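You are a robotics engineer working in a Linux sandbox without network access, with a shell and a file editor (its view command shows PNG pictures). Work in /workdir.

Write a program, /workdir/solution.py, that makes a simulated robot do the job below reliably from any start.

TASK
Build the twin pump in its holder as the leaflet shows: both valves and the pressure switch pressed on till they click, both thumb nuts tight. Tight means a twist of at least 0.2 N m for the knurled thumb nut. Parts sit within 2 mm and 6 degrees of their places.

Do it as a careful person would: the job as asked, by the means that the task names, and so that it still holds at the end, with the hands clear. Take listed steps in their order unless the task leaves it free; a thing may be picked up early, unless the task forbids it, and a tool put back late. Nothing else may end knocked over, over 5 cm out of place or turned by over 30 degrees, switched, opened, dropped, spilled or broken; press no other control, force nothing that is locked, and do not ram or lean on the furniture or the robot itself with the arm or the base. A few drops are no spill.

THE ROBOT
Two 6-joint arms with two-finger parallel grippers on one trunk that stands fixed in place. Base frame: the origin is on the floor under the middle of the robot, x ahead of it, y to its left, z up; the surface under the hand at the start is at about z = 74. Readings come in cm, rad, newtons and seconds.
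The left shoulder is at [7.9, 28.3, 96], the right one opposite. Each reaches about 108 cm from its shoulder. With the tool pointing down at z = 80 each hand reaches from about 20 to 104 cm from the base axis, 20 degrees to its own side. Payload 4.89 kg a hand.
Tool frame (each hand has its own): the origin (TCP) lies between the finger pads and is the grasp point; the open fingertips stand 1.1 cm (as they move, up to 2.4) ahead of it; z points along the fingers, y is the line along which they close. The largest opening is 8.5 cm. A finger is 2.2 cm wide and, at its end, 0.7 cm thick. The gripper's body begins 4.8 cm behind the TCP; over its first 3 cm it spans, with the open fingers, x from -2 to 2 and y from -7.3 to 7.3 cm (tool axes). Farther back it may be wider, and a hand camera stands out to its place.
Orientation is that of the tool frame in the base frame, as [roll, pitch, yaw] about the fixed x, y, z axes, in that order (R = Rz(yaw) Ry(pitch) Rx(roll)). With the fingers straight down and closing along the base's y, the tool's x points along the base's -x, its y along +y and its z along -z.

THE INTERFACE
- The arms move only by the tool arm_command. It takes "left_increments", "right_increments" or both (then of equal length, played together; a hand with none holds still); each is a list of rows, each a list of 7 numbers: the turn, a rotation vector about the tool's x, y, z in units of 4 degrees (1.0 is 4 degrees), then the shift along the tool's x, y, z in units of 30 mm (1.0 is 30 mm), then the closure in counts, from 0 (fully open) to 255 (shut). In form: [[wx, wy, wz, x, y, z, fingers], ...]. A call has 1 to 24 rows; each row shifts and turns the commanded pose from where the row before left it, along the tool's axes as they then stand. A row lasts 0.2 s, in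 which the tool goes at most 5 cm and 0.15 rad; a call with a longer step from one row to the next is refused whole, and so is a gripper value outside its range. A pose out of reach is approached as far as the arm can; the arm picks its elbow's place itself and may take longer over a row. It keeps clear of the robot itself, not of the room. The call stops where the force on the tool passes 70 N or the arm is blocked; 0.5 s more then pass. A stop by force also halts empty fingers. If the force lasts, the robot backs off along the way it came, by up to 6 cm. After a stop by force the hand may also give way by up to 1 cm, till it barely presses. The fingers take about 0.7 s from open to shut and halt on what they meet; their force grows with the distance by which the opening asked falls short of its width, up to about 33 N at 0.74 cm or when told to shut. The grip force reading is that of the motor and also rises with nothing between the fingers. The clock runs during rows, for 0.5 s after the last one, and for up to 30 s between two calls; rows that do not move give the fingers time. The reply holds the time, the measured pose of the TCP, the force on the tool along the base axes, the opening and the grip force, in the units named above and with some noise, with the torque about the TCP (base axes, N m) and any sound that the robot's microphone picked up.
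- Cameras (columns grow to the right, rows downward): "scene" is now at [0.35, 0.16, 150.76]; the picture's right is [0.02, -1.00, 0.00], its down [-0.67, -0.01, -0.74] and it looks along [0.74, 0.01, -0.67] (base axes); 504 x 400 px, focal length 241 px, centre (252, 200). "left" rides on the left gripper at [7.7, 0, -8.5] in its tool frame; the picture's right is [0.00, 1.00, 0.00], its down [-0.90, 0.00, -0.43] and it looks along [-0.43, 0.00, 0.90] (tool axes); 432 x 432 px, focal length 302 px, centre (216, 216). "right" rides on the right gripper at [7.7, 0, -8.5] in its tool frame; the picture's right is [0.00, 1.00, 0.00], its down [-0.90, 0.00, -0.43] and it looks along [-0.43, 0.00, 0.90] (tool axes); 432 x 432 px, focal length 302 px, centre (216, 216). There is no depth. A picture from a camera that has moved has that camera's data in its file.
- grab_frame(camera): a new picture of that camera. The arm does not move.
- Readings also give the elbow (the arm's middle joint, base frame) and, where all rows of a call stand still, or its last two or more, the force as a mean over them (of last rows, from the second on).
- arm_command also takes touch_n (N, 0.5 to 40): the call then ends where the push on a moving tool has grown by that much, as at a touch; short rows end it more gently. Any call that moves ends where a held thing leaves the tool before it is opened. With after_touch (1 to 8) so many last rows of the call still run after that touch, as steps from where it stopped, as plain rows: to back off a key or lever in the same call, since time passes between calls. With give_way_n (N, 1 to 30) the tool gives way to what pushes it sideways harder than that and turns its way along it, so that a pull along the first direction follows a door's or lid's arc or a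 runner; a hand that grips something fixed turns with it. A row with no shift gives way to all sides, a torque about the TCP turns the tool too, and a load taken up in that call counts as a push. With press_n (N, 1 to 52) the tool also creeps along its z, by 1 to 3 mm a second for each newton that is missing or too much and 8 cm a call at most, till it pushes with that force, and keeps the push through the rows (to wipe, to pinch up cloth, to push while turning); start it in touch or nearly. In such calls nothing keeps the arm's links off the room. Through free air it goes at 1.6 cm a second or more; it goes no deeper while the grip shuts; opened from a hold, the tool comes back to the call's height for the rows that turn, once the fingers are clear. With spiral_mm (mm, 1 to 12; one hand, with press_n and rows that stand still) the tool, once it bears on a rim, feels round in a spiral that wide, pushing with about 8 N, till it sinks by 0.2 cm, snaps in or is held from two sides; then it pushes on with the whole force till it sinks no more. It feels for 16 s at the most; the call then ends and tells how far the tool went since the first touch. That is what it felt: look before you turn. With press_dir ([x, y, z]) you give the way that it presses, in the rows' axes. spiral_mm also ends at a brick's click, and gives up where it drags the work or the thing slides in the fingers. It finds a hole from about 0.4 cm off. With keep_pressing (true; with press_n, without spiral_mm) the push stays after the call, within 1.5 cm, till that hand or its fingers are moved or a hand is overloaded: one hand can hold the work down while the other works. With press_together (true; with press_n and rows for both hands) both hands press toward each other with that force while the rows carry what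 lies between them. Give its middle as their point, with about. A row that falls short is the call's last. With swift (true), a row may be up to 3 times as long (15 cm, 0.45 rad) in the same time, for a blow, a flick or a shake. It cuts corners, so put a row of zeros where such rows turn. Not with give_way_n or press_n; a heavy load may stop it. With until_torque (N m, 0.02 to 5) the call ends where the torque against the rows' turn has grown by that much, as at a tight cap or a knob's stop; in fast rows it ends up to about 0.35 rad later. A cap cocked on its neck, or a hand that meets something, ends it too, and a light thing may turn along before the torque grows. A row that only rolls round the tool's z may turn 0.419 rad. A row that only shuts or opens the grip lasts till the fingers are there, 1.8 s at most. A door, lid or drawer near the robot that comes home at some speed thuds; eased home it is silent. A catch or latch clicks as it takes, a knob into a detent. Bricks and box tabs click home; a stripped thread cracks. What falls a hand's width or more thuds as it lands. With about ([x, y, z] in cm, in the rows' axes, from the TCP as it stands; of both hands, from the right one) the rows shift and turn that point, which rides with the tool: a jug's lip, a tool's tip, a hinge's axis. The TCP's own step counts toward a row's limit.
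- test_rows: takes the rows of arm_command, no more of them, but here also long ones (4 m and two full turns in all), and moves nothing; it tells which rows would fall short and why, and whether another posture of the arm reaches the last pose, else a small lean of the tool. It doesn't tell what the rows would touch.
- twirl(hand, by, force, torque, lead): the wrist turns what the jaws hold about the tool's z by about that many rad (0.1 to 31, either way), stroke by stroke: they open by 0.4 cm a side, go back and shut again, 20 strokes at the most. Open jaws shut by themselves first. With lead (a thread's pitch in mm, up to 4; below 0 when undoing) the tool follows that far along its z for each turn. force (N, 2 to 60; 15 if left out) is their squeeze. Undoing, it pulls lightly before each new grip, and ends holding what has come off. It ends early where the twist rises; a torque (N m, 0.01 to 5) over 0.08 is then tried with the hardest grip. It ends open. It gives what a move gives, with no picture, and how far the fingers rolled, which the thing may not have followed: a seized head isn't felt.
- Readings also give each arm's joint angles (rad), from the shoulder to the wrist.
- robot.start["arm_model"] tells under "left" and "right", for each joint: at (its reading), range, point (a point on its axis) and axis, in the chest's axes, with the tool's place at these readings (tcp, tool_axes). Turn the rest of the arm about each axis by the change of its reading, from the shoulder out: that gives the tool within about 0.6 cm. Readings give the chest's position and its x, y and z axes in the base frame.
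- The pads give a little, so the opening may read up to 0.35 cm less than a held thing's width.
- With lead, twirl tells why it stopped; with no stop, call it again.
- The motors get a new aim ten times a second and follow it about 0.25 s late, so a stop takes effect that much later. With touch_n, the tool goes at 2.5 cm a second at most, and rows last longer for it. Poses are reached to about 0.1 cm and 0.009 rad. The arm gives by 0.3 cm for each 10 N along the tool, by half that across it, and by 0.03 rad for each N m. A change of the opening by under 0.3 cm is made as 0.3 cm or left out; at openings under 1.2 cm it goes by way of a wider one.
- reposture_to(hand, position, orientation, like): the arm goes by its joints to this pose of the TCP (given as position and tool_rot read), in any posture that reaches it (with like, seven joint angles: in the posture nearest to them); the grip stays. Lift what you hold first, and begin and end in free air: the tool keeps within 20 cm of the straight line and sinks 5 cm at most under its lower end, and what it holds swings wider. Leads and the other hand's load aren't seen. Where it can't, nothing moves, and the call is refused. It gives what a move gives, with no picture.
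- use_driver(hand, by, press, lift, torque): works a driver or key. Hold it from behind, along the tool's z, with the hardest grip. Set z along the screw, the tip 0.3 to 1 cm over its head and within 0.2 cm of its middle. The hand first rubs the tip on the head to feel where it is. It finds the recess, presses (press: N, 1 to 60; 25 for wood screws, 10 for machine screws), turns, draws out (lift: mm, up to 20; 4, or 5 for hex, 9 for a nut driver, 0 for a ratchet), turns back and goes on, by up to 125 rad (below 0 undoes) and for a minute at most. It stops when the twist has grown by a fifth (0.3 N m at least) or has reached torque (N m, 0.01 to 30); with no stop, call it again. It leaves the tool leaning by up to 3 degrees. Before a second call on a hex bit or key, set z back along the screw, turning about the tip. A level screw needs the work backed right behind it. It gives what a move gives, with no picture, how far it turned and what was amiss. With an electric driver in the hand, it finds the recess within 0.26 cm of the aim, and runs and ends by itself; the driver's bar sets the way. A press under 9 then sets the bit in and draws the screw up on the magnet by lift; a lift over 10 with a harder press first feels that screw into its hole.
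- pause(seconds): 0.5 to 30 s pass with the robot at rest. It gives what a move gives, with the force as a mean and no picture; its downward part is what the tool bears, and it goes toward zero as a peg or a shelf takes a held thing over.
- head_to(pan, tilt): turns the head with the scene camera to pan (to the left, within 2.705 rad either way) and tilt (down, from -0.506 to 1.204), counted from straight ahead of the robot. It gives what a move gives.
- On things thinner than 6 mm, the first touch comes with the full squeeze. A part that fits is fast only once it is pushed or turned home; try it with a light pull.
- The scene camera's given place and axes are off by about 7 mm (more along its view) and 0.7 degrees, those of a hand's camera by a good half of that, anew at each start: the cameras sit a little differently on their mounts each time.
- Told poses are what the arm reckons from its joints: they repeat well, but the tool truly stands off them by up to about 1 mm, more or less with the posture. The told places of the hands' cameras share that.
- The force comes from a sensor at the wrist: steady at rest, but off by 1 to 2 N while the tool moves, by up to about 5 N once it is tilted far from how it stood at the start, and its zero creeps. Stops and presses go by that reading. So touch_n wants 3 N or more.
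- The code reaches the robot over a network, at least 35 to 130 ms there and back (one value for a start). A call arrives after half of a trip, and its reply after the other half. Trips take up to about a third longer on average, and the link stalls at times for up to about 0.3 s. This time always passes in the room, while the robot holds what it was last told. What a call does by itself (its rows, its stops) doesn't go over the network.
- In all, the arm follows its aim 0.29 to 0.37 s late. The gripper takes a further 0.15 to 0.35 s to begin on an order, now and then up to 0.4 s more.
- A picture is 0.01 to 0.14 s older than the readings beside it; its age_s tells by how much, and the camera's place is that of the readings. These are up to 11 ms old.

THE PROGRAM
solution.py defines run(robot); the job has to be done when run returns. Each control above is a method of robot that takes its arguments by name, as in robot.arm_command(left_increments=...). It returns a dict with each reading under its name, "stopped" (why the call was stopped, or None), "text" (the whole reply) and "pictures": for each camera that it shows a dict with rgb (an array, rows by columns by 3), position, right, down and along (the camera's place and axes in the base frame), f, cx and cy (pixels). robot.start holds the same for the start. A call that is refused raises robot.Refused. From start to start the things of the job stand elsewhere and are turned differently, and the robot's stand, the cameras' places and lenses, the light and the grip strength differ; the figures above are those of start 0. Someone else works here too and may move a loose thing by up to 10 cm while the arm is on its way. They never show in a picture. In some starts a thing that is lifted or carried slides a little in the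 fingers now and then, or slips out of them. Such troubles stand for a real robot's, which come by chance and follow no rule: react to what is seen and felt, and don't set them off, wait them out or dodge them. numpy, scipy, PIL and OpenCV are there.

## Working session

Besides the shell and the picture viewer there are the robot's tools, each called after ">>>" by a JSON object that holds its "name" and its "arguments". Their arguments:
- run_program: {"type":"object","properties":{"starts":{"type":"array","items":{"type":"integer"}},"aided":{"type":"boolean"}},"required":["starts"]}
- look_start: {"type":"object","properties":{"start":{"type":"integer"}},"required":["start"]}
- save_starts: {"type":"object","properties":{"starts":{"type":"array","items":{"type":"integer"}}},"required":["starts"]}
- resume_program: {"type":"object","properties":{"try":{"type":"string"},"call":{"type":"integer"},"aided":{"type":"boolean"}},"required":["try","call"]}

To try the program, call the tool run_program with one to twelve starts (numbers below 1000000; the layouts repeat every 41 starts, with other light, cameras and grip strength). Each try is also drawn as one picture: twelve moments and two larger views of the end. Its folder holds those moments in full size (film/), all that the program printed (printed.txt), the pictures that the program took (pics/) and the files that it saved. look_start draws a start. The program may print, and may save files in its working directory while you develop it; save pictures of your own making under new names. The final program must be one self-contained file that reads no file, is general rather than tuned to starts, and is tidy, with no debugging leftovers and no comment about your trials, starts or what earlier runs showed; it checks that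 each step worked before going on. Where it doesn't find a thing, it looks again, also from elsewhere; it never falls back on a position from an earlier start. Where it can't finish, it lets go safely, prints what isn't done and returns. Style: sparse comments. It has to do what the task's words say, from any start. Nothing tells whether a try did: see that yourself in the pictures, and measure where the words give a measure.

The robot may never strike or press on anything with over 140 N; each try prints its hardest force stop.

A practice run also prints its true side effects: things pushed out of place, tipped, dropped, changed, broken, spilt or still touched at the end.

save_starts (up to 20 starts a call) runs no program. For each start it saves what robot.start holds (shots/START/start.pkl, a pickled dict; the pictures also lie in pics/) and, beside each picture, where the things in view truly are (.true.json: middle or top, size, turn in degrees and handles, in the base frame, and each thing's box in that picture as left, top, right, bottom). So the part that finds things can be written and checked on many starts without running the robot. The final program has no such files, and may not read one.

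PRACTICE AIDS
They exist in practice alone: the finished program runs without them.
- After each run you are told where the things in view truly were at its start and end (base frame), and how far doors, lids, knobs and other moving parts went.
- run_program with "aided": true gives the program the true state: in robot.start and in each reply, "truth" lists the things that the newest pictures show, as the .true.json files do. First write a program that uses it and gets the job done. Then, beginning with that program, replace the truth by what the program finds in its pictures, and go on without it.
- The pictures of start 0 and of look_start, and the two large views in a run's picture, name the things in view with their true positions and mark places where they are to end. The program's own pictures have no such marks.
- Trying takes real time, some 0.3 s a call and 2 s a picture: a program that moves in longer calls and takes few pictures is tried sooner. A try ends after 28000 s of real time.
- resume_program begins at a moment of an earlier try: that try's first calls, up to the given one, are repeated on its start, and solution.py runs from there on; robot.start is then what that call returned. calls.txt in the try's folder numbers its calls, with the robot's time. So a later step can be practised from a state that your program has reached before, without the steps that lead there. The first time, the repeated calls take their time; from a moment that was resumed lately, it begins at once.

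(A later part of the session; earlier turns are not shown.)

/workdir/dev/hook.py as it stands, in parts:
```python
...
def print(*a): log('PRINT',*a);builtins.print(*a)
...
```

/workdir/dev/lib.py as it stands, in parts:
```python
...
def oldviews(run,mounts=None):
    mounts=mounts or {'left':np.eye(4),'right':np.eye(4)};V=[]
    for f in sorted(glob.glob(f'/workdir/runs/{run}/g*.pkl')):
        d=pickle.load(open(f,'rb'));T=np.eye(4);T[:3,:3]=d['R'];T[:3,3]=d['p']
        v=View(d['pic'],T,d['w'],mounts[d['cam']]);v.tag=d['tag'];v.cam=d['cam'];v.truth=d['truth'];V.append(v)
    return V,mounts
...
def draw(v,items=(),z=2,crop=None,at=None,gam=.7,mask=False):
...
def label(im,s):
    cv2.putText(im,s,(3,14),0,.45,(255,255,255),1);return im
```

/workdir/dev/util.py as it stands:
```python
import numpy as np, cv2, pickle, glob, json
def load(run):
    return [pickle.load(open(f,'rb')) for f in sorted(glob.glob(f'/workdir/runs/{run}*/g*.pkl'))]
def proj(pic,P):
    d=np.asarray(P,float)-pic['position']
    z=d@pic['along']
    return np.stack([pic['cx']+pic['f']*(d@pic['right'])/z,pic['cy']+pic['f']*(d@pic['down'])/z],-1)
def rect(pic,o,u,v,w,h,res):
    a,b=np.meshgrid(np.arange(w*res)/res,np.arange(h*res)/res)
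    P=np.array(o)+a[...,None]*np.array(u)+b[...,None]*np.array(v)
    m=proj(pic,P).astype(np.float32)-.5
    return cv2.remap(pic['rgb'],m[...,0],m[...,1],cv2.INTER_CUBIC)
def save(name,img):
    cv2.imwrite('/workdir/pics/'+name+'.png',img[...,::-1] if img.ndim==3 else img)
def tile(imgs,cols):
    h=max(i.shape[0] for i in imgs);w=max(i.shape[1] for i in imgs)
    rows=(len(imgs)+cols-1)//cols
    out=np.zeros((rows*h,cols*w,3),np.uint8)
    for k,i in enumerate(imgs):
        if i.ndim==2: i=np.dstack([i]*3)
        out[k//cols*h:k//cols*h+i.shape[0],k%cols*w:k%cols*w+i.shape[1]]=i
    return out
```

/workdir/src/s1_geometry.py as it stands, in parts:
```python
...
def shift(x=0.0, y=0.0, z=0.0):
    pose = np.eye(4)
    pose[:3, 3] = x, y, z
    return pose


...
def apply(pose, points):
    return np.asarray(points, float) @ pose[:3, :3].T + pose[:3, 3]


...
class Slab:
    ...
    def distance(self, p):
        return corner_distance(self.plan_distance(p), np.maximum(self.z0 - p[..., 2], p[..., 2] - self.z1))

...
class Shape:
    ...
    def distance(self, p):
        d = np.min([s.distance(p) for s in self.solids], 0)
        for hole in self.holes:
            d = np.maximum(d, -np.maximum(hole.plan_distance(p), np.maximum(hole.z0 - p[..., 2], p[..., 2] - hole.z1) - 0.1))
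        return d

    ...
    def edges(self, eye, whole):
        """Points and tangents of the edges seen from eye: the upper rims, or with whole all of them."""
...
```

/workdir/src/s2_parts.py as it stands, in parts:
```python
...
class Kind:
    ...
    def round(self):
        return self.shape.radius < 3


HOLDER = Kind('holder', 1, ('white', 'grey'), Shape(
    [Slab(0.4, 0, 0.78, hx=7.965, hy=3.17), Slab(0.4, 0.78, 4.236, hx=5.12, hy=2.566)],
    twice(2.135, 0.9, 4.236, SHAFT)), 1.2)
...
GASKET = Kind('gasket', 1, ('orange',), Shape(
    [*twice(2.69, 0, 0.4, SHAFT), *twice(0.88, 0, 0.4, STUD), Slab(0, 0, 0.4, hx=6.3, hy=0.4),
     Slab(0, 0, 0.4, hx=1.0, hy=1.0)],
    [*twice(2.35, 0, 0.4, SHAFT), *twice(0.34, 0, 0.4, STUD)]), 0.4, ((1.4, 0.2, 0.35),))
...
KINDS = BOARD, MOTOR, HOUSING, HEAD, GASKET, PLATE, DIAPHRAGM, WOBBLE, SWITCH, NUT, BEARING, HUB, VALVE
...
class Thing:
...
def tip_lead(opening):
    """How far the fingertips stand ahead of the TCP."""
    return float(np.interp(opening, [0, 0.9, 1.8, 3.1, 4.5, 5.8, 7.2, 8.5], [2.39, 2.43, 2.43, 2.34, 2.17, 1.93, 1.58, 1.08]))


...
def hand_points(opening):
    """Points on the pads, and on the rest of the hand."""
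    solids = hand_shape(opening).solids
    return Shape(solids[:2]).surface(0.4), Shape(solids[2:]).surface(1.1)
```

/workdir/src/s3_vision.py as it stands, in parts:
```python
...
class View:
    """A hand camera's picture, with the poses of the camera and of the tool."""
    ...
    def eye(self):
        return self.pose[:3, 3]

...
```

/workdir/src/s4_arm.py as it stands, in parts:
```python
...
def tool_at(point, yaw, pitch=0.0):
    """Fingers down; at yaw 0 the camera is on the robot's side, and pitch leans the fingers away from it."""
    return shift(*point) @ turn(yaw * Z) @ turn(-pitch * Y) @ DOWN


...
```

```bash
cd /workdir && cat src/s5_job.py; cat dev/hook.py dev/lib.py dev/mk dev/t5.py
```

```text
# ---------------------------------------------------------------- grasps

PITCH_RANGE = radians(-55), radians(42)


@dataclass
class Grasp:
    cost: float
    arm: Arm
    pose: np.ndarray
    width: float
    opening: float
    square: bool  # whether the part can be fitted from this grasp


def grasp_options(thing, arms):
    kind = thing.kind
    spins = radians(np.arange(0, 360, 15)) if kind.round else np.array([0, pi]) + pi / 2 * (kind is GASKET)
    offsets = [0, 0.35, -0.35, 0.7, -0.7] + [2, -2, 3.5, -3.5] * (kind is MOTOR)
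    leans = [0] if kind.round else radians([0, 6, -6, 12, -12, 18, -18])
    for (zone, (width, level, depth)), spin, pitch, lean in product(
            enumerate(kind.grips), spins, radians(np.arange(-180, 180, 6)), leans):
        base = thing.pose @ tool_at(level * Z, spin, pitch) @ turn(lean * X)
        if base[2, 2] > -0.55 or abs(base[2, 1]) > (0.6 if pitch == 0 else 0.33):
            continue
        crooked = zone > 0 or pitch != 0 or lean != 0
        cost = (3 * crooked + zone + 2 * abs(pitch) + 10 * abs(pitch - np.clip(pitch, *PITCH_RANGE))
                + 8 * abs(lean) + 2 * abs(base[2, 1]))
        base = base @ shift(z=depth - tip_lead(width))
        for arm in arms:
            if arm.joints(base)[3] > 85:
                continue
            effort = 0.15 * abs(arm.roll(base) + arm.side * 0.8) + 0.02 * arm.joints(base)[3] + 0.3 * (arm is not arms[0])
            for offset, back in product(offsets, (-0.3, 0, 0.12, 0.24) if crooked else (0, 0.12, 0.24)):
                yield Grasp(cost + effort + 1.5 * abs(offset) + 4 * back + 1.2 * crooked, arm, base @ shift(offset, 0, -back),
                            width, 0.0, not crooked and abs(offset) < 1)


def best_grasp(thing, arms, relief):
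    """The least awkward grasp that is in reach and clear of everything; None if there is none."""
    best, local, shape = None, inv(thing.pose), thing.kind.shape
    for grasp in sorted(grasp_options(thing, arms), key=lambda g: g.cost):
        if best and grasp.cost >= best.cost:
            break
        pads, body = hand_points(round(grasp.width + 0.2, 1))
        if (relief.gap(apply(grasp.pose, pads), 0.1) < 0.07 or not grasp.arm.reaches(grasp.pose)
                or relief.gap(apply(grasp.pose, body), 0.5) < 0.3
                or shape.distance(apply(local @ grasp.pose, pads)).min() < 0.02
                or shape.distance(apply(local @ grasp.pose, body)).min() < 0.5):
            continue
        for extra, cost in ((1.6, 0.0), (1.0, 0.3), (0.5, 1.0)):
            pads, body = grasp.arm.bulk(grasp.pose, grasp.width + extra)
            if relief.gap(pads, 0.1) > 0.07 and relief.gap(body, 0.5) > 0.3:
                cost += grasp.cost + (relief.gap(pads, 0.5) < 0.07) + 0.7 * (relief.gap(body, 1.5) < 1)
                if not best or cost < best.cost:
                    best = Grasp(cost, grasp.arm, grasp.pose, grasp.width, grasp.width + extra, grasp.square)
    return best


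# ---------------------------------------------------------------- the job

class Job:
    def __init__(self, robot):
        self.robot = robot
        self.arms = [Arm(robot, 'left'), Arm(robot, 'right')]  # the one at work comes first
        self.ground = np.full((2, 2), TABLE + 15, np.float32)
        self.loose, self.pump = [], []
        self.todo = list(STEPS)

    def others(self, thing=None):
        held = [arm.load for arm in self.arms]
        return [t for t in self.pump + self.loose if t is not thing and t not in held]

    def relief(self, without=None, cell=0.1):
        return Relief(self.others(without), self.ground, cell)

    def park(self, arm):
        arm.travel(tool_at([45, 45 * arm.side, 100], 0), self.relief(cell=0.5))

    def go(self, arm, pose):
        if arm is not self.arms[0]:
            self.park(self.arms[0])
            self.arms.reverse()
        arm.travel(pose, self.relief(cell=0.5))

    def look(self, arm, pose):
        arm.opening = OPEN
        self.go(arm, pose)
        return arm.view()

    # ------------------------------------------------------------ finding

    def scan(self, yaw=0.0):
        """Pictures of the whole table."""
        views = []
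        for arm in list(self.arms):
            columns = [45, 27, 9]
            for x, pitch in ((48, 0), (62, 0), (76, 0), (88, radians(15))):
                for y in columns:
                    pose = shift(x, y * arm.side, 96) @ turn(-pitch * Y) @ tool_at([0, 0, 0], yaw * arm.side)
                    views.append(self.look(arm, arm.within_reach(pose)))
                columns.reverse()
        return views

    def survey(self):
        """Finds the holder, corrects both cameras on it and maps the table."""
        self.park(self.arms[1])
        for yaw in (0, -1, 1):
            views = self.scan(yaw)
            options = [standing(HOLDER, pose, views, span=1.5) for pose in blobs(HOLDER, views, [72, 0], (30, 45), TABLE, 3)]
            for holder in sorted((t for t in options if t.score > 0.2), key=lambda t: -t.score)[:2]:
                close = self.calibrate_on(holder)
                if close:
                    self.pump = [holder]
                    self.loose = find_things(views + close, [75, 0], (42, 60), self.pump)
                    self.ground = ground_heights(views, self.others())
                    return
        raise Unfinished('the holder was not found')

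    def calibrate_on(self, holder):
        views = []
        for arm in list(self.arms):
            poses = [looking_at(apply(holder.pose, 4 * Z), distance, radians(pitch), radians(yaw)) for distance, pitch, yaw in
                     ((25, 20, 0), (25, 35, 60), (24, 12, 110), (26, 40, 0), (25, 35, -60), (24, 12, -110))]
            own = [self.look(arm, pose) for pose in poses if arm.reaches(pose)]
            arm.mount[:] = np.eye(4)
            if len(own) < 3:
                return []
            holder.pose, score = calibrate(arm.mount, own, holder.pose)
            if score < 0.6:
                arm.mount[:] = np.eye(4)
                return []
            views += own
        return views

    def views_of(self, point, distance, count, without=None):
        """Pictures of a place from different sides, as far as reach and the things around allow."""
        relief, options = self.relief(without, 0.5), []
        solid = self.relief(cell=0.5)
        for arm, (far, pitch, cost), yaw in product(
                self.arms, ((0, 28, 0), (5, 28, 0.6), (3, 14, 0.8), (5, 42, 1.0), (10, 25, 1.4), (10, 52, 2)), radians(np.arange(0, 360, 20))):
            pose = looking_at(point, distance + far, radians(pitch), yaw)
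            if arm.reaches(pose) and solid.gap(np.vstack(arm.bulk(pose, OPEN)), 1.5) > 1.6:
                ray = apply(pose, CAMERA) - point
                blocked = relief.gap(point + np.linspace(2.0, 16, 30)[:, None] * unit(ray), 0.5) < 0
                effort = 0.15 * abs(arm.roll(pose) - arm.roll(arm.pose)) + 0.02 * norm((point - arm.shoulder)[:2])
                options.append((cost + 4 * blocked + effort, arm, pose, unit(ray)))
        views, rays = [], []
        while options and len(views) < count:
            def price(option):
                alike = sum(max(0, 0.55 - norm(option[3] - ray)) for ray in rays)
                return option[0] + 8 * alike + (3 if views else 0.3) * (option[1] is not self.arms[0])
            _, arm, pose, ray = min(options, key=price)
            views.append(self.look(arm, pose))
            rays.append(ray)
        return views

    def inspect(self, thing):
        """Measures a thing closely; returns whether it is there."""
        views = self.views_of(thing.middle, 17 if thing.kind.round else 21, 3 if thing.fell else 2, thing)
        found = recognise(thing, views, self.others(thing), self.relief(thing)) if views else None
        if found:
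            thing.pose, thing.score, thing.fell = found.pose, found.score, False
        return bool(found)

    def remap(self, views, centre, span):
        """Finds the loose things of an area anew."""
        inside = [t for t in self.loose if (abs(t.middle - centre)[:2] < np.subtract(span, 2)).all()]
        gone = [t for t in inside if standing(t.kind, t.pose, views, self.others(t), 0.3).score < 0.25]
        self.loose = [t for t in self.loose if t not in gone]
        for thing in find_things(views, centre, span, self.others()):
            thing.fell = True
            self.loose.append(thing)

    def candidates(self, kind, last):
        """Where a part of this kind may be, the likeliest first, looking ever farther afield."""
        def known():
            near = last.middle if last else self.pump[0].middle
            return sorted((t for t in self.loose if t.kind is kind), key=lambda t: norm(t.middle - near))

        def search(views, centre, span):
            before = list(self.loose)
            self.remap(views, centre, span)
            yield from (t for t in known() if t not in before)
            for place in lumps(kind, views, centre, max(span), self.others(), self.relief(), 3):
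                self.loose.append(Thing(kind, shift(*place - kind.shape.middle), fell=True))
                yield self.loose[-1]

        first = [last] if last else known()[:1]
        yield from first
        for thing in first:
            centre = np.append(thing.middle[:2], TABLE + 1)
            yield from search(self.views_of(centre, 30, 3), centre, (18, 18))
        for yaw in (0, -1, 1):
            yield from search(self.scan(yaw), np.array([73, 0, TABLE]), (45, 62))
            yield from known()

    def locate(self, kind, last=None):
        if last and last.fell:
            points = apply(last.pose, kind.shape.skin)
            last.pose = shift(z=-self.relief(last).gap(points, 0.1)) @ last.pose
        for thing in self.candidates(kind, last):
            if self.inspect(thing):
                return thing
            self.loose.remove(thing)
        raise Unfinished(f'no {kind.name} was found')

    # ------------------------------------------------------------ handling

    def pick(self, thing):
        grasp = best_grasp(thing, self.arms, self.relief(thing))
        if not grasp:
            raise Setback('there is no room to take it')
        arm, kind = grasp.arm, thing.kind
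        arm.opening = grasp.opening
        self.go(arm, arm.within_reach(grasp.pose @ shift(z=-3)))
        now = standing(kind, thing.pose, [arm.view()], self.others(thing), 0.3)
        if now.score < 0.35 and tilt_of(thing.pose) < 1:
            raise Setback('it has moved')
        goal = now.pose @ inv(thing.pose) @ grasp.pose if now.score > 0.5 and not kind.round else grasp.pose
        if now.score > 0.5 and kind.round:
            goal = shift(*(now.middle - thing.middle)) @ grasp.pose
            thing.pose = shift(*(now.middle - thing.middle)) @ thing.pose
        elif now.score > 0.5:
            thing.pose = now.pose
        if arm.feel(goal, 8, 0.5) and norm((arm.pose - goal)[:3, 3]) > 0.25:
            raise Setback('the fingers met something')
        arm.grip(max(grasp.width - 1, 0.2))
        if abs(arm.width - grasp.width) > 0.45:
            arm.grip(grasp.opening)
            raise Setback('the fingers missed it')
        arm.load, arm.hold = thing, inv(arm.pose) @ thing.pose
        arm.hold[1, 3] -= apply(arm.hold, kind.grips[0][1] * Z)[1]
        self.weigh_up(arm, grasp)
        arm.rise(2.0, 0.7)
        return grasp

    def weigh_up(self, arm, grasp):
        """Notes how the part sits in the fingers while it still rests on the table."""
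        pose = arm.pose @ arm.hold
        seen = sightings(arm.load.kind, pose, [arm.view()], held=True)
        self.bias = np.zeros(3)
        if seen and grasp.square:
            pose = refine(slide(pose, seen, 0.2), seen, spans=(2, 1.5))
            arm.hold = inv(arm.pose) @ pose
            self.bias = (inv(arm.pose) @ refine(pose, seen, (1, 1, 1, 1e-5, 1e-5, 0.2)) - arm.hold)[:3, 3]

    def release(self, arm, extra):
        thing = arm.let_go()
        arm.grip(arm.width + extra)
        arm.move(arm.aim @ shift(z=-3), 1.0)
        return thing

    def set_down(self, arm):
        """Stands the held part on a clear spot in easy reach, as upright as the hand can."""
        shape, relief, here = arm.load.kind.shape, self.relief(cell=0.5), (arm.pose @ arm.hold)[:3, 3]
        up = arm.hold[:3, 2]
        pitch = np.arctan2(-up[0], -up[2])
        lying = turn((pitch - np.clip(pitch, *PITCH_RANGE)) * inv(arm.hold)[:3, 1])
        lying = shift(z=-apply(lying, shape.skin)[:, 2].min()) @ lying
        spots = np.array([(x, y * arm.side, TABLE) for x in range(48, 88, 2) for y in range(-12, 48, 2)], float)
        spots = spots[relief.over(spots, round(min(shape.radius, 4) + 2.5)) > -0.1]
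        crowded = relief.over(spots + 5 * Z, 11) < 0
        order = norm(spots - here, axis=1) + 20 * crowded + 5 * np.maximum(norm((spots - arm.shoulder)[:, :2], axis=1) - 82, 0)
        for spot in spots[np.argsort(order)]:
            poses = [shift(*spot) @ turn(yaw * Z) @ lying @ inv(arm.hold) for yaw in radians(np.arange(0, 360, 20))]
            for pose in sorted(filter(arm.reaches, poses), key=lambda p: abs(arm.roll(p) - arm.roll(arm.pose))):
                if (relief.gap(arm.bulk(pose, arm.width + 1.5)[1], 1.5) > 0.2
                        and relief.gap(apply(pose @ arm.hold, shape.skin), 2.5) > -0.1):
                    self.go(arm, shift(z=1.7) @ pose)
                    arm.feel(shift(z=-0.03) @ pose, 4)
                    thing = self.release(arm, 1.5)
                    thing.fell = tilt_of(lying) > 0.1
                    return
        raise Unfinished('there is no room to put a part down')

    # ------------------------------------------------------------ fitting

    def guide(self, step):
        nominal = apply(self.pump[0].pose, step.place * X)
        return min((t for t in self.pump if t.kind is step.guide), key=lambda t: norm((t.middle - nominal)[:2]))

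    def seat(self, step):
        guide, along = self.guide(step), yaw_of(self.pump[0].pose)
        top = apply(guide.pose, guide.kind.face * Z)
        if guide.kind.round:
            return shift(*top[:2], TABLE + step.height) @ turn(along * Z)
        along += wrap(yaw_of(guide.pose) - along, pi)
        return shift(*top[:2], TABLE + step.height) @ turn(along * Z) @ shift(step.place)

    def seated(self, thing, step):
        error = inv(self.seat(step)) @ thing.pose
        above = 0.25 + step.short * (step.kind is not GASKET)
        return norm(error[:2, 3]) < 0.3 and -0.3 < error[2, 3] < above and tilt_of(error) < radians(6)

    def tool_for(self, arm, step):
        """The tool pose at which the held part is home, with the hand between the studs."""
        seat = self.seat(step)
        want = yaw_of(seat) + pi / 2 * (step.kind is GASKET)
        want = min((want, want + pi), key=lambda yaw: abs(arm.roll(tool_at(seat[:3, 3], yaw))))
        spin = wrap(want - yaw_and_lean(seat @ inv(arm.hold))[0])
        return seat @ turn((spin if step.kind.round else pi * round(spin / pi)) * Z) @ inv(arm.hold)

    def line_up(self, arm, step):
        """From beside the pump, measures the seat and how the part now sits in the fingers."""
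        over = shift(z=step.entry + 1.7) @ self.tool_for(arm, step)
        asides = [(-7, 0)] if step.kind is GASKET else [(-4.5, 6.5), (-4.5, -6.5)]
        poses = [over @ shift(*aside) for aside in asides]
        self.go(arm, min(poses, key=lambda p: norm((p - arm.pose)[:3, 3]) + 100 * (not arm.reaches(p))))
        view, guide = arm.view(), self.guide(step)
        fresh = standing(guide.kind, guide.pose, [view], self.others(guide) + [Thing(step.kind, arm.pose @ arm.hold)], 0.25)
        if fresh.score > 0.4:
            guide.pose = fresh.pose
        self.remeasure(arm, view)

    def remeasure(self, arm, view):
        kind, before = arm.load.kind, arm.pose @ arm.hold
        seen = sightings(kind, before, [view], held=True)
        if not seen:
            return
        pose = refine(slide(before, seen, 0.7), seen, spans=(3, 2, 1.5))
        if norm((pose - before)[:3, 3]) > 0.07 or edge_score(pose, seen) < 0.5:
            pose = refine(pose, seen, (1, 1, 1, 0.1, 0.1, 0.2))
            if edge_score(pose, seen) < 0.45 or pose[:3, 2] @ before[:3, 2] < np.cos(radians(8)):
                raise Setback('it has turned in the fingers')
            pose = shift(*-arm.pose[:3, :3] @ self.bias) @ pose
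        arm.hold = inv(arm.pose) @ pose

    def lower(self, arm, home, step):
        """Lowers the part by feel; returns whether it got to its seat."""
        for force in (4, 6, 8):
            before = arm.pose[2, 3]
            arm.feel(shift(z=home[2, 3] + step.short - 0.3 - arm.aim[2, 3]) @ arm.aim, force)
            if arm.pose[2, 3] - home[2, 3] < step.short + min(0.25, (step.entry - step.short) / 2):
                return True
            if force > 4 and before - arm.pose[2, 3] < 0.08:
                break
        return False

    def insert(self, arm, step):
        self.line_up(arm, step)
        home = self.tool_for(arm, step)
        for nudge in ((0, 0), (0.12, 0), (-0.12, 0), (0, 0.12), (0, -0.12), (0.24, 0), (-0.24, 0)):
            over = shift(z=step.entry + 0.45) @ home @ shift(*nudge)
            if nudge == (0, 0):
                self.go(arm, over)
            else:
                arm.rise(over[2, 3] - arm.aim[2, 3])
                arm.move(over)
            arm.correct(over, 0.055)
            if self.lower(arm, home, step):
                self.clicked = step.kind is VALVE and any(arm.press(force) for force in (20, 32))
                return self.release(arm, 0.9)
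        arm.rise(step.entry + 1)
        raise Setback('it does not go in')

    def recover(self):
        arm = self.arms[0]
        if arm.load:
            self.set_down(arm)
        else:
            arm.move(arm.aim @ shift(z=-3))

    def fit(self, step):
        """Brings a part to its seat, however often it has to be taken up again."""
        thing = None
        for _ in range(12):
            try:
                if self.arms[0].load:
                    self.set_down(self.arms[0])
                thing = self.locate(step.kind, thing if thing in self.loose else None)
                if self.seated(thing, step):
                    thing.pose = levelled(thing.pose @ shift(z=thing.kind.face), TABLE + step.height)
                    self.loose.remove(thing)
                    self.pump.append(thing)
                    return thing
                grasp = self.pick(thing)
                if grasp.square:
                    self.insert(grasp.arm, step)
            except Setback as setback:
                print(f'{step.kind.name}: {setback}; trying again')
        raise Unfinished(f'the {step.kind.name} would not go to its place')

    def tool_over(self, arm, thing, height):
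        yaw = yaw_of(self.pump[0].pose)
        poses = [tool_at(thing.pose[:3, 3] + height * Z, yaw + k * pi) for k in (0, 1)]
        return min(poses, key=lambda pose: abs(arm.roll(pose)))

    def click_home(self, thing):
        arm = self.arms[0]
        arm.grip(0)
        top = self.tool_over(arm, thing, thing.kind.shape.top + tip_lead(0))
        self.go(arm, shift(z=1.7) @ top)
        arm.feel(shift(z=-0.3) @ top, 4)
        clicked = 'snap' in arm.heard or any(arm.press(force) for force in (25, 38, 52, 52))
        arm.rise(3)
        if not clicked:
            raise Unfinished(f'the {thing.kind.name} did not click')

    def tighten(self, nut, above):
        arm = self.arms[0]
        width, level, depth = NUT.grips[0]
        arm.opening = width + 1.2
        grip = self.tool_over(arm, nut, above + level - depth + tip_lead(width))
        self.go(arm, shift(z=2.5) @ grip)
        arm.feel(grip, 8, 0.5)
        for _ in range(6):
            arm.read(self.robot.twirl(hand=arm.hand, by=31, lead=1.0, torque=0.35))
            arm.aim = arm.pose
            if arm.stopped:
                break
        tight = 'rose to the torque' in arm.stopped
        arm.grip(width + 1.2)
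        arm.rise(3)
        if not tight:
            raise Unfinished('a thumb nut did not come tight')

    def make_room(self):
        """Moves parts away from the holder that the growing pump would wall in."""
        holder = self.pump[0].pose
        built = [Thing(s.kind, holder @ shift(s.place, 0, s.height)) for s in STEPS]
        for thing in list(self.loose):
            near = HOLDER.shape.distance(apply(inv(holder) @ thing.pose, thing.kind.shape.skin)).min() < 3
            if not near or thing.kind in (BOARD, MOTOR):
                continue
            earlier = built[:[t.kind for t in built].index(thing.kind) + thing.kind.count - 1]
            grasp = best_grasp(thing, self.arms, Relief(self.others(thing) + earlier, self.ground))
            if grasp and grasp.square and thing.kind is not VALVE:
                continue
            try:
                self.set_down(self.pick(self.locate(thing.kind, thing)).arm)
            except Setback as setback:
                print(f'{thing.kind.name}: {setback}')

    def build(self):
        self.survey()
        self.make_room()
        while self.todo:
            step, self.clicked = self.todo[0], False
            thing = self.fit(step)
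            if step.kind in (VALVE, SWITCH) and not self.clicked:
                self.click_home(thing)
            if step.kind is NUT:
                self.tighten(thing, step.short)
            self.todo.pop(0)


def run(robot):
    job = Job(robot)
    try:
        job.build()
        print('The pump is built.')
    except (Unfinished, Setback, robot.Refused) as trouble:
        print(f'Stopped: {trouble}. Not done: ' + ', '.join(step.kind.name for step in job.todo))
    job.park(job.arms[0])


# ======== development hook
import builtins,pickle,time,traceback,sys
np.set_printoptions(precision=2,suppress=True,linewidth=200)
_LOG=open('log.txt','w');_S=dict(t=0,n=0,calls=0,truth=None)
def log(*a): builtins.print(f"{_S['t']:.0f}#{_S['calls']}",*a,file=_LOG,flush=True)
def print(*a): log('PRINT',*a);builtins.print(*a)
def ps(T): return f"{T[:3,3]} y{np.degrees(yaw_of(T)):.1f} t{np.degrees(tilt_of(T)):.1f}"
def ts(T):
    y,l=yaw_and_lean(T);return f"{T[:3,3]} y{np.degrees(wrap(y)):.1f} l{np.degrees(l[:2]).round(1)}"
def hs(H): return f"{H[:3,3]} up{np.degrees(H[:2,2]).round(1)} y{np.degrees(wrap(yaw_of(H),pi/2)):.1f}"
def tru(kind,p):
    key={'motor unit':'motor unit','pump head':'pump head','thumb nut':'nut'}.get(kind.name,kind.name)
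    c=[t for t in _S['truth'] or [] if key in t['name']]
    if not c: return ''
    t=min(c,key=lambda t:norm(np.array(t['centre'][:2])-p[:2]))
    return f"TRUE {t['centre'][:2]} {t['foot_top_z'][0]} y{t['yaw']:.0f} t{t['tilt']}"
def wrapm(cls,name,after=None,before=None):
    f=getattr(cls,name) if cls else globals()[name]
    def g(*a,**k):
        if before: before(*a,**k)
        r=f(*a,**k)
        if after: after(r,*a,**k)
        return r
    setattr(cls,name,g) if cls else globals().__setitem__(name,g)
def _read(r,s,rep):
    _S['t']=rep['clock'];_S['calls']+=rep is not s.robot.start
    if (s.stopped and 'changed by as much' not in s.stopped) or s.heard or 'strokes' in rep: log('   !',s.hand,s.stopped[:130],s.heard,rep.get('fingers rolled',''),ts(s.pose),s.width,s.force)
wrapm(Arm,'read',_read)
def _view(s):
    rep=s.robot.grab_frame(camera=s.hand);pic=rep['pictures'][s.hand];_S['truth']=rep.get('truth');_S['calls']+=1
    v=View(pic,s.pose,s.width,s.mount);v.n=_S['n'];_S['n']+=1
    f=sys._getframe(1);tag=f.f_code.co_name if f.f_code.co_name!='look' else f.f_back.f_code.co_name
    J=_S['job'];tl=lambda L:[(t.kind.name,t.pose,t.fell) for t in L]
    pickle.dump(dict(pic=dict(pic,rgb=cv2.imencode('.png',pic['rgb'])[1]),tool=s.pose,w=s.width,mount=s.mount,cam=s.hand,tag=tag,truth=_S['truth'],pump=tl(J.pump),loose=tl(J.loose),load=s.load and s.load.kind.name,hold=s.hold),open(f'v{v.n:03d}.pkl','wb'))
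    return v
Arm.view=_view
wrapm(Job,'__init__',lambda r,s,robot:_S.update(job=s))
wrapm(None,'calibrate',lambda r,m,v,h:log('calibrated',ps(r[0]),round(r[1],2),m[:3,3],np.degrees(rotation_of(m))))
def _surv(r,s):
    np.save('ground.npy',s.ground);log('MAP',len(s.loose),'; '.join(f'{t.kind.name} {t.pose[:2,3].round()} {t.score:.2f}' for t in s.loose))
wrapm(Job,'survey',_surv)
wrapm(Job,'fit',before=lambda s,st:log('==',st.kind.name,st.place))
wrapm(None,'recognise',lambda r,g,V,*a:log(' seen',[v.n for v in V],g.kind.name,'fell'*g.fell,r and f'{ps(r.pose)} s{r.score:.2f}',tru(g.kind,(r or g).middle)))
wrapm(None,'find_things',lambda r,V,c,sp,k:len(k)>1 and log(' found',V[0].n,V[-1].n,'; '.join(f'{t.kind.name} {t.pose[:2,3].round()} {t.score:.2f}' for t in r)))
wrapm(None,'best_grasp',lambda g,t,*a:log(' grasp',t.kind.name,g and f'{g.arm.hand} c{g.cost:.1f} {ts(g.pose)} open{g.opening:.1f} {"square" if g.square else "CROOKED"}'))
wrapm(Job,'weigh_up',lambda r,s,a,g:log(' held',_S['n']-1,hs(a.hold),'w',a.width,'bias',s.bias),lambda s,a,g:_S.update(h0=a.hold.copy()))
wrapm(Job,'remeasure',lambda r,s,a,v:log(' hover',v.n,hs(a.hold),'w',a.width,'world',ps(a.pose@a.hold),tru(a.load.kind,a.pose[:3,3])))
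wrapm(Job,'line_up',lambda r,s,a,st:log(' seat',ps(s.seat(st)),'moved',(s.seat(st)-_S['seat'])[:2,3],tru(st.guide,s.seat(st)[:3,3])),lambda s,a,st:_S.update(seat=s.seat(st)))
wrapm(Job,'lower',lambda r,s,a,h,st:log(' lower','ok' if r else 'STUCK',(a.pose-h)[:3,3],np.degrees(rotation_of(inv(h)@a.pose)).round(1),'F',a.force))
wrapm(Job,'seated',lambda r,s,t,st:norm((s.seat(st)-t.pose)[:2,3])<3 and log(' SEATED' if r else ' NOT SEATED',ps(inv(s.seat(st))@t.pose)))
wrapm(Arm,'press',lambda r,s,f,**k:log(' press',f,r,s.pose[:3,3],s.force))
wrapm(Job,'set_down',lambda r,s,a:log(' set down',ts(a.pose)))
_run=run
def run(robot):
    t=time.process_time()
    try: (globals().get('experiment') or _run)(robot)
    except Exception: log(traceback.format_exc());builtins.print('CRASH')
    log('END cpu',round(time.process_time()-t))
import glob,pickle,time,sys
for _f in sorted(glob.glob('/workdir/src/s[0-9]*.py')): exec(compile(open(_f).read(),_f,'exec'))
from util import save,tile
np.set_printoptions(precision=3,suppress=True,linewidth=170)
NAMES={'motor':MOTOR,'drive hub':HUB,'bearing':BEARING,'wobble':WOBBLE,'housing':HOUSING,'diaphragm':DIAPHRAGM,'valve plate':PLATE,'umbrella':VALVE,'gasket':GASKET,'pump head':HEAD,'nut':NUT,'switch':SWITCH,'board':BOARD}
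def kind_of(n):
    return next((k for s,k in NAMES.items() if s in n),None)
def oldviews(run,mounts=None):
    mounts=mounts or {'left':np.eye(4),'right':np.eye(4)};V=[]
    for f in sorted(glob.glob(f'/workdir/runs/{run}/g*.pkl')):
        d=pickle.load(open(f,'rb'));T=np.eye(4);T[:3,:3]=d['R'];T[:3,3]=d['p']
        v=View(d['pic'],T,d['w'],mounts[d['cam']]);v.tag=d['tag'];v.cam=d['cam'];v.truth=d['truth'];V.append(v)
    return V,mounts
def truths(V):
    out={}
    for v in V:
        for t in v.truth or []: out[(t['name'],round(t['centre'][0]),round(t['centre'][1]))]=t
    return list(out.values())
def draw(v,items=(),z=2,crop=None,at=None,gam=.7,mask=False):
    im=cv2.resize(v.rgb,None,fx=z,fy=z,interpolation=cv2.INTER_CUBIC);im=(255*(im/255.)**gam).astype(np.uint8)
    if mask:
        c,_=cv2.findContours(cv2.resize(v.clear,None,fx=z,fy=z),cv2.RETR_LIST,cv2.CHAIN_APPROX_NONE);cv2.drawContours(im,c,-1,(255,255,0),1)
    U=None
    for P in items:
        U=(v.project(P)+.5)*z
        for u in U.astype(int):
            if 0<=u[0]<im.shape[1]-1 and 0<=u[1]<im.shape[0]-1: im[u[1]:u[1]+1+(z>2),u[0]:u[0]+1+(z>2)]=(255,0,255)
    if crop:
        c=((v.project(at)+.5)*z if at is not None else (U.min(0)+U.max(0))/2).astype(int);x0=np.clip(c[0]-crop//2,0,im.shape[1]-crop);y0=np.clip(c[1]-crop//2,0,im.shape[0]-crop);im=im[y0:y0+crop,x0:x0+crop]
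    return np.ascontiguousarray(im)
def label(im,s):
    cv2.putText(im,s,(3,14),0,.45,(255,255,255),1);return im
#!/bin/bash
cd /workdir; cat src/s[0-9]*.py dev/hook.py $@ > solution.py
from lib import *
M=pickle.load(open('mounts018.pkl','rb'));out=[]
class Rb: start=pickle.load(open('/workdir/shots/0/start.pkl','rb'))
arms=[Arm(Rb,'left'),Arm(Rb,'right')]
for s in map(int,sys.argv[1:]):
    V,m=oldviews(f'018_start{s}',M[s]);t0=time.time()
    h=max([standing(HOLDER,p,V,span=1.5) for p in blobs(HOLDER,V,[75,0],(45,64),TABLE,3)],key=lambda t:t.score)
    T=find_things(V,[75,0],(42,60),[h]);G=ground_heights(V[:24],T+[h]);print(s,len(T),round(time.time()-t0))
    R=Relief(T+[h],G,.2);out.append(cv2.applyColorMap((np.sqrt((R.map-74).clip(0,27)/27)*255).astype('uint8')[::-1,::-1],cv2.COLORMAP_TURBO)[...,::-1])
    for t in T:
        if t.kind is BOARD: continue
        t0=time.time();g=best_grasp(t,arms,Relief([x for x in T+[h] if x is not t],G))
        if not g or g.cost>2.5: print('  ',t.kind.name,t.pose[:3,3],round(t.score,2),g and (g.arm.hand,round(g.cost,1),np.degrees(yaw_and_lean(g.pose)[0]).round(),np.degrees(yaw_and_lean(g.pose)[1]).round(),(inv(g.pose)@t.pose)[:3,3],g.opening),round(time.time()-t0,1))
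save('t',tile(out,3))
```

View /workdir/start0/pics/000_scene.png

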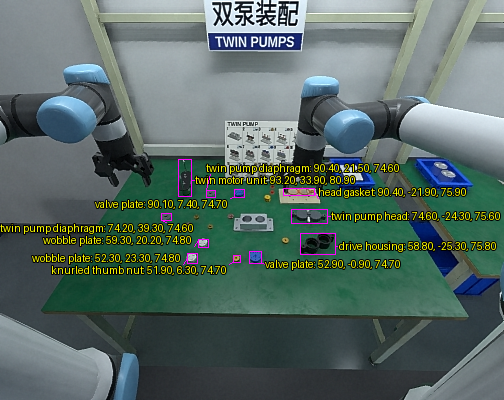

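```bash
cd /workdir && ls pics | head -50; cat dev/util.py; cat dev/lg; ls runs/006_start0 | head -60; df -h . | tail -1
```

```text
all_done.png
all_over.png
all_pre.png
t.png
t2.png
t3.png
import numpy as np, cv2, pickle, glob, json
def load(run):
    return [pickle.load(open(f,'rb')) for f in sorted(glob.glob(f'/workdir/runs/{run}*/g*.pkl'))]
def proj(pic,P):
    d=np.asarray(P,float)-pic['position']
    z=d@pic['along']
    return np.stack([pic['cx']+pic['f']*(d@pic['right'])/z,pic['cy']+pic['f']*(d@pic['down'])/z],-1)
def rect(pic,o,u,v,w,h,res):
    a,b=np.meshgrid(np.arange(w*res)/res,np.arange(h*res)/res)
    P=np.array(o)+a[...,None]*np.array(u)+b[...,None]*np.array(v)
    m=proj(pic,P).astype(np.float32)-.5
    return cv2.remap(pic['rgb'],m[...,0],m[...,1],cv2.INTER_CUBIC)
def save(name,img):
    cv2.imwrite('/workdir/pics/'+name+'.png',img[...,::-1] if img.ndim==3 else img)
def tile(imgs,cols):
    h=max(i.shape[0] for i in imgs);w=max(i.shape[1] for i in imgs)
    rows=(len(imgs)+cols-1)//cols
    out=np.zeros((rows*h,cols*w,3),np.uint8)
    for k,i in enumerate(imgs):
        if i.ndim==2: i=np.dstack([i]*3)
        out[k//cols*h:k//cols*h+i.shape[0],k%cols*w:k%cols*w+i.shape[1]]=i
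    return out
#!/bin/bash
cat /workdir/runs/$1*/log.txt | sed "s/{'stopped': .stopped in row\( [0-9]*\) ([a-z]* hand): the force on the tool changed[^\"]*\"/{TOUCH\1/; s/lean\[[^]]*\]//; s/array//" | cut -c1-${2:-500}
calls.txt
film
film.png
g000_leaf.pkl
g001_leaf.pkl
g002_leaf.pkl
g003_leaf.pkl
g004_housing.pkl
g005_housing.pkl
g006_housing.pkl
g007_head.pkl
g008_head.pkl
g009_head.pkl
g010_gasket.pkl
g011_gasket.pkl
g012_valve.pkl
g013_valve.pkl
g014_switch.pkl
g015_switch.pkl
g016_holder.pkl
g017_holder.pkl
g018_holder.pkl
g019_nut.pkl
g020_nut.pkl
g021_vplate.pkl
g022_vplate.pkl
g023_wobble.pkl
g024_wobble.pkl
g025_hub.pkl
g026_hub.pkl
g027_bearing.pkl
g028_bearing.pkl
g029_dia.pkl
g030_dia.pkl
g031_motor.pkl
g032_motor.pkl
g033_leaf.pkl
g034_leaf.pkl
g035_leaf.pkl
pics
printed.txt
solution.py
/dev/vda        252G  2.1G   80G   3% /
```

```bash
cd /workdir/dev && cat > t6.py <<'E'
from lib import *
for kind in KINDS[1:]:
    w,l,d=kind.grips[0]
    base=tool_at(l*Z,pi/2*(kind is GASKET))@shift(z=d-tip_lead(w))
    pads,body=hand_points(round(w+.2,1))
    print(kind.name,kind.shape.distance(apply(base,pads)).min().round(3),kind.shape.distance(apply(base,body)).min().round(2))
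V,m=oldviews('006_start0',{'left':np.eye(4),'right':np.eye(4)})
save('t',tile([label(draw(v,z=1),v.tag) for v in V if v.tag in('housing','gasket','head')],4))
E
python3 t6.py
```

```text
motor unit 0.12 0.94
drive housing 0.051 0.29
pump head 0.1 1.22
gasket 0.067 1.45
valve plate 0.12 1.3
diaphragm 0.13 1.36
wobble plate 0.11 1.09
pressure switch 0.09 0.74
thumb nut 0.13 1.05
bearing 0.13 1.37
drive hub 0.12 0.79
umbrella valve 0.09 1.24Traceback (most recent call last):
  File "/workdir/dev/t6.py", line 7, in <module>
    V,m=oldviews('006_start0',{'left':np.eye(4),'right':np.eye(4)})
        ~~~~~~~~^^^^^^^^^^^^^^^^^^^^^^^^^^^^^^^^^^^^^^^^^^^^^^^^^^^
  File "/workdir/dev/lib.py", line 11, in oldviews
    d=pickle.load(open(f,'rb'));T=np.eye(4);T[:3,:3]=d['R'];T[:3,3]=d['p']
                                                     ~^^^^^
KeyError: 'R'
```

View /workdir/pics/t.png

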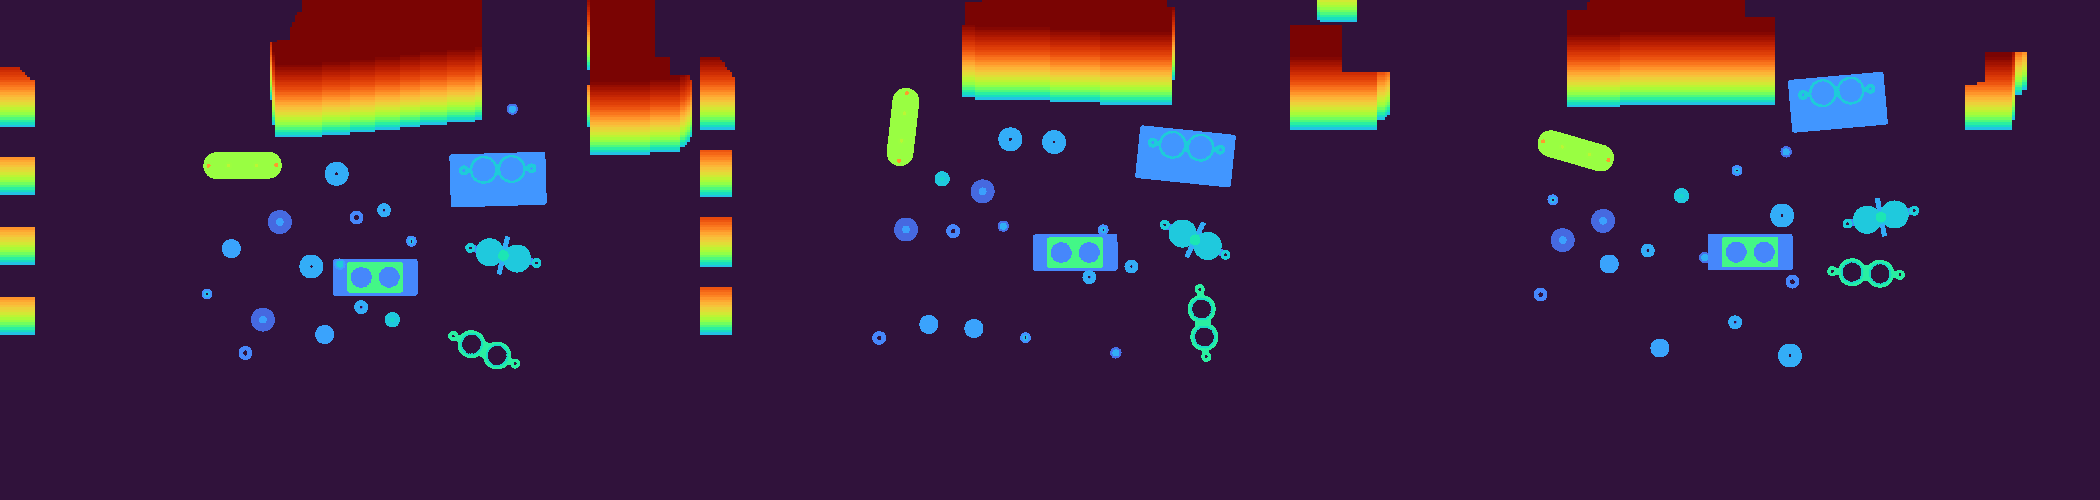

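```bash
cd /workdir && sed -i 's/or shape.distance(apply(local @ grasp.pose, body)).min() < 0.5):/or shape.distance(apply(local @ grasp.pose, body)).min() < 0.25):/' src/s5_job.py && cd dev && python3 t5.py 5 6 && cd .. && dev/mk && python3 -c "import solution" && cat >> dev/lib.py <<'E'
KN={k.name:k for k in KINDS+(HOLDER,)}
def rundir(run): return glob.glob(f'/workdir/runs/{run}')[0]
def newview(run,n):
    d=pickle.load(open(f'{rundir(run)}/v{n:03d}.pkl','rb'));pic=dict(d['pic'],rgb=cv2.imdecode(d['pic']['rgb'],1))
    v=View(pic,d['tool'],d['w'],d['mount']);v.n=n
    for k in('tag','cam','truth','hold'): setattr(v,k,d[k])
    v.load=KN.get(d['load']);v.pump=[Thing(KN[a],p,fell=f) for a,p,f in d['pump']];v.loose=[Thing(KN[a],p,fell=f) for a,p,f in d['loose']]
    return v
def edges_of(t,v,whole=False): return apply(t.pose,t.kind.shape.edges(apply(inv(t.pose),v.eye),whole)[0])
E
```

```text
5 20 10
   bearing [93.057  7.735 74.   ] 0.74 ('left', np.float64(6.5), np.float64(-60.0), array([ 0., -6.,  0.]), array([ 0.047, -0.   ,  2.645]), 4.16) 0.3
   valve plate [88.574 -1.088 74.   ] 0.66 ('right', np.float64(3.0), np.float64(60.0), array([ 0., -0.,  0.]), array([-0.7  ,  0.   ,  2.811]), 6.15) 0.6
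6 19 9
```

>>> {"name": "run_program", "arguments": {"starts": [1,2], "aided": true}}

```text
start 1: the program ran to its end; ended at 299 s after 153 calls; force stops 0; side effects: none; picture: runs/019_start1/film.png
truly, at the start (base frame, cm): twin motor unit middle [84.1, 28.1, 80.9], turned 72.0 degrees; brass drive hub middle [92.7, -0.7, 74.8], turned -153.0 degrees; hub bearing middle [50.3, 15.8, 74.4], turned 27.0 degrees; wobble plate middle [82.5, 12.7, 74.8], turned 167.0 degrees; twin pump diaphragm middle [67.9, 31.1, 74.6], turned -92.0 degrees; valve plate middle [68.8, 18.5, 74.7], turned 61.0 degrees; brass drive hub middle [71.5, -19.4, 74.8], turned -68.0 degrees; hub bearing middle [61.7, 31.0, 74.4], turned -170.0 degrees; wobble plate middle [94.8, 11.8, 74.8], turned -15.0 degrees; twin pump diaphragm middle [55.6, 3.3, 74.6], turned -81.0 degrees; valve plate middle [61.1, 12.3, 74.7], turned -122.0 degrees; drive housing middle [60.4, -30.4, 75.8], turned 23.0 degrees; head gasket middle [91.9, -31.6, 75.9], turned -88.0 degrees; twin pump head middle [75.9, -30.1, 75.6], turned -93.0 degrees; knurled thumb nut middle [58.3, -13.3, 74.7], turned -3.0 degrees; umbrella valve middle [90.1, -10.3, 74.8], turned 124.0 degrees
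truly, at the end (base frame, cm): twin motor unit middle [69.6, -5.1, 81.7], turned 90.0 degrees; brass drive hub middle [84.0, -15.9, 74.8], turned -153.0 degrees; hub bearing middle [50.3, 15.8, 74.4], turned 27.0 degrees; wobble plate middle [82.5, 12.7, 74.8], turned 167.0 degrees; twin pump diaphragm middle [67.9, 31.1, 74.6], turned -92.0 degrees; valve plate middle [68.8, 18.5, 74.7], turned 61.0 degrees; brass drive hub middle [69.6, -2.3, 82.1], turned -38.0 degrees; hub bearing middle [61.7, 31.0, 74.4], turned -170.0 degrees; wobble plate middle [94.8, 11.8, 74.8], turned -15.0 degrees; twin pump diaphragm middle [55.6, 3.3, 74.6], turned -81.0 degrees; valve plate middle [61.1, 12.3, 74.7], turned -122.0 degrees; drive housing middle [60.4, -30.4, 75.8], turned 23.0 degrees; head gasket middle [91.9, -31.6, 75.9], turned -88.0 degrees; twin pump head middle [75.9, -30.1, 75.6], turned -93.0 degrees; knurled thumb nut middle [58.3, -13.3, 74.7], turned -3.0 degrees; umbrella valve middle [90.1, -10.3, 74.8], turned 124.0 degrees
thumb nut: it slipped out of the fingers
CRASH

start 2: the program ran to its end; ended at 581 s after 315 calls; force stops 0; side effects: none; picture: runs/019_start2/film.png
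truly, at the start (base frame, cm): twin motor unit middle [88.3, 31.6, 80.9], turned 89.0 degrees; brass drive hub middle [75.5, -4.3, 74.8], turned -121.0 degrees; hub bearing middle [61.0, 22.0, 74.4], turned -164.0 degrees; wobble plate middle [82.5, -0.2, 74.8], turned -12.0 degrees; twin pump diaphragm middle [74.4, 15.6, 74.6], turned 85.0 degrees; valve plate middle [80.1, 25.8, 74.7], turned -28.0 degrees; brass drive hub middle [58.8, 6.6, 74.8], turned -95.0 degrees; hub bearing middle [63.6, 27.2, 74.4], turned -33.0 degrees; wobble plate middle [72.8, 36.3, 74.8], turned 119.0 degrees; twin pump diaphragm middle [82.0, -16.6, 74.6], turned -22.0 degrees; valve plate middle [80.9, 6.6, 74.7], turned 17.0 degrees; drive housing middle [70.7, -25.2, 75.8], turned -70.0 degrees; head gasket middle [87.6, -31.8, 75.9], turned -83.0 degrees; twin pump head middle [54.6, -29.2, 75.6], turned -61.0 degrees; umbrella valve middle [56.9, -3.8, 74.8], turned -40.0 degrees; knurled thumb nut middle [55.2, 16.9, 74.7], turned -155.0 degrees
truly, at the end (base frame, cm): twin motor unit middle [69.5, -5.0, 81.7], turned 90.0 degrees; wobble plate middle [82.5, -0.2, 74.8], turned -12.0 degrees; twin pump diaphragm middle [74.4, 15.6, 74.6], turned 85.0 degrees; valve plate middle [80.1, 25.8, 74.7], turned -28.0 degrees; brass drive hub middle [69.5, -2.2, 82.1], turned -112.0 degrees; wobble plate middle [72.8, 36.3, 74.8], turned 119.0 degrees; twin pump diaphragm middle [82.0, -16.6, 74.6], turned -22.0 degrees; valve plate middle [80.9, 6.6, 74.7], turned 17.0 degrees; drive housing middle [70.7, -25.2, 75.8], turned -70.0 degrees; head gasket middle [87.6, -31.8, 75.9], turned -83.0 degrees; twin pump head middle [54.6, -29.2, 75.6], turned -61.0 degrees; umbrella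 valve middle [92.4, -15.0, 74.8], turned -40.0 degrees; pressure switch middle [62.1, 1.6, 75.3], turned 156.0 degrees
drive hub: it has moved; trying again
drive hub: it has moved; trying again
drive hub: it has moved; trying again
drive hub: it has moved; trying again
drive hub: it has moved; trying again
drive hub: it has moved; trying again
drive hub: it has moved; trying again
drive hub: it has moved; trying again
drive hub: it has moved; trying again
drive hub: it has moved; trying again
drive hub: it has moved; trying again
drive hub: it has moved; trying again
Stopped: the drive hub would not go to its place. Not done: drive hub, bearing, bearing, wobble plate, wobble plate, drive housing, diaphragm, diaphragm, valve plate, valve plate, umbrella valve, umbrella valve, gasket, pump head, thumb nut, thumb nut, pressure switch
```

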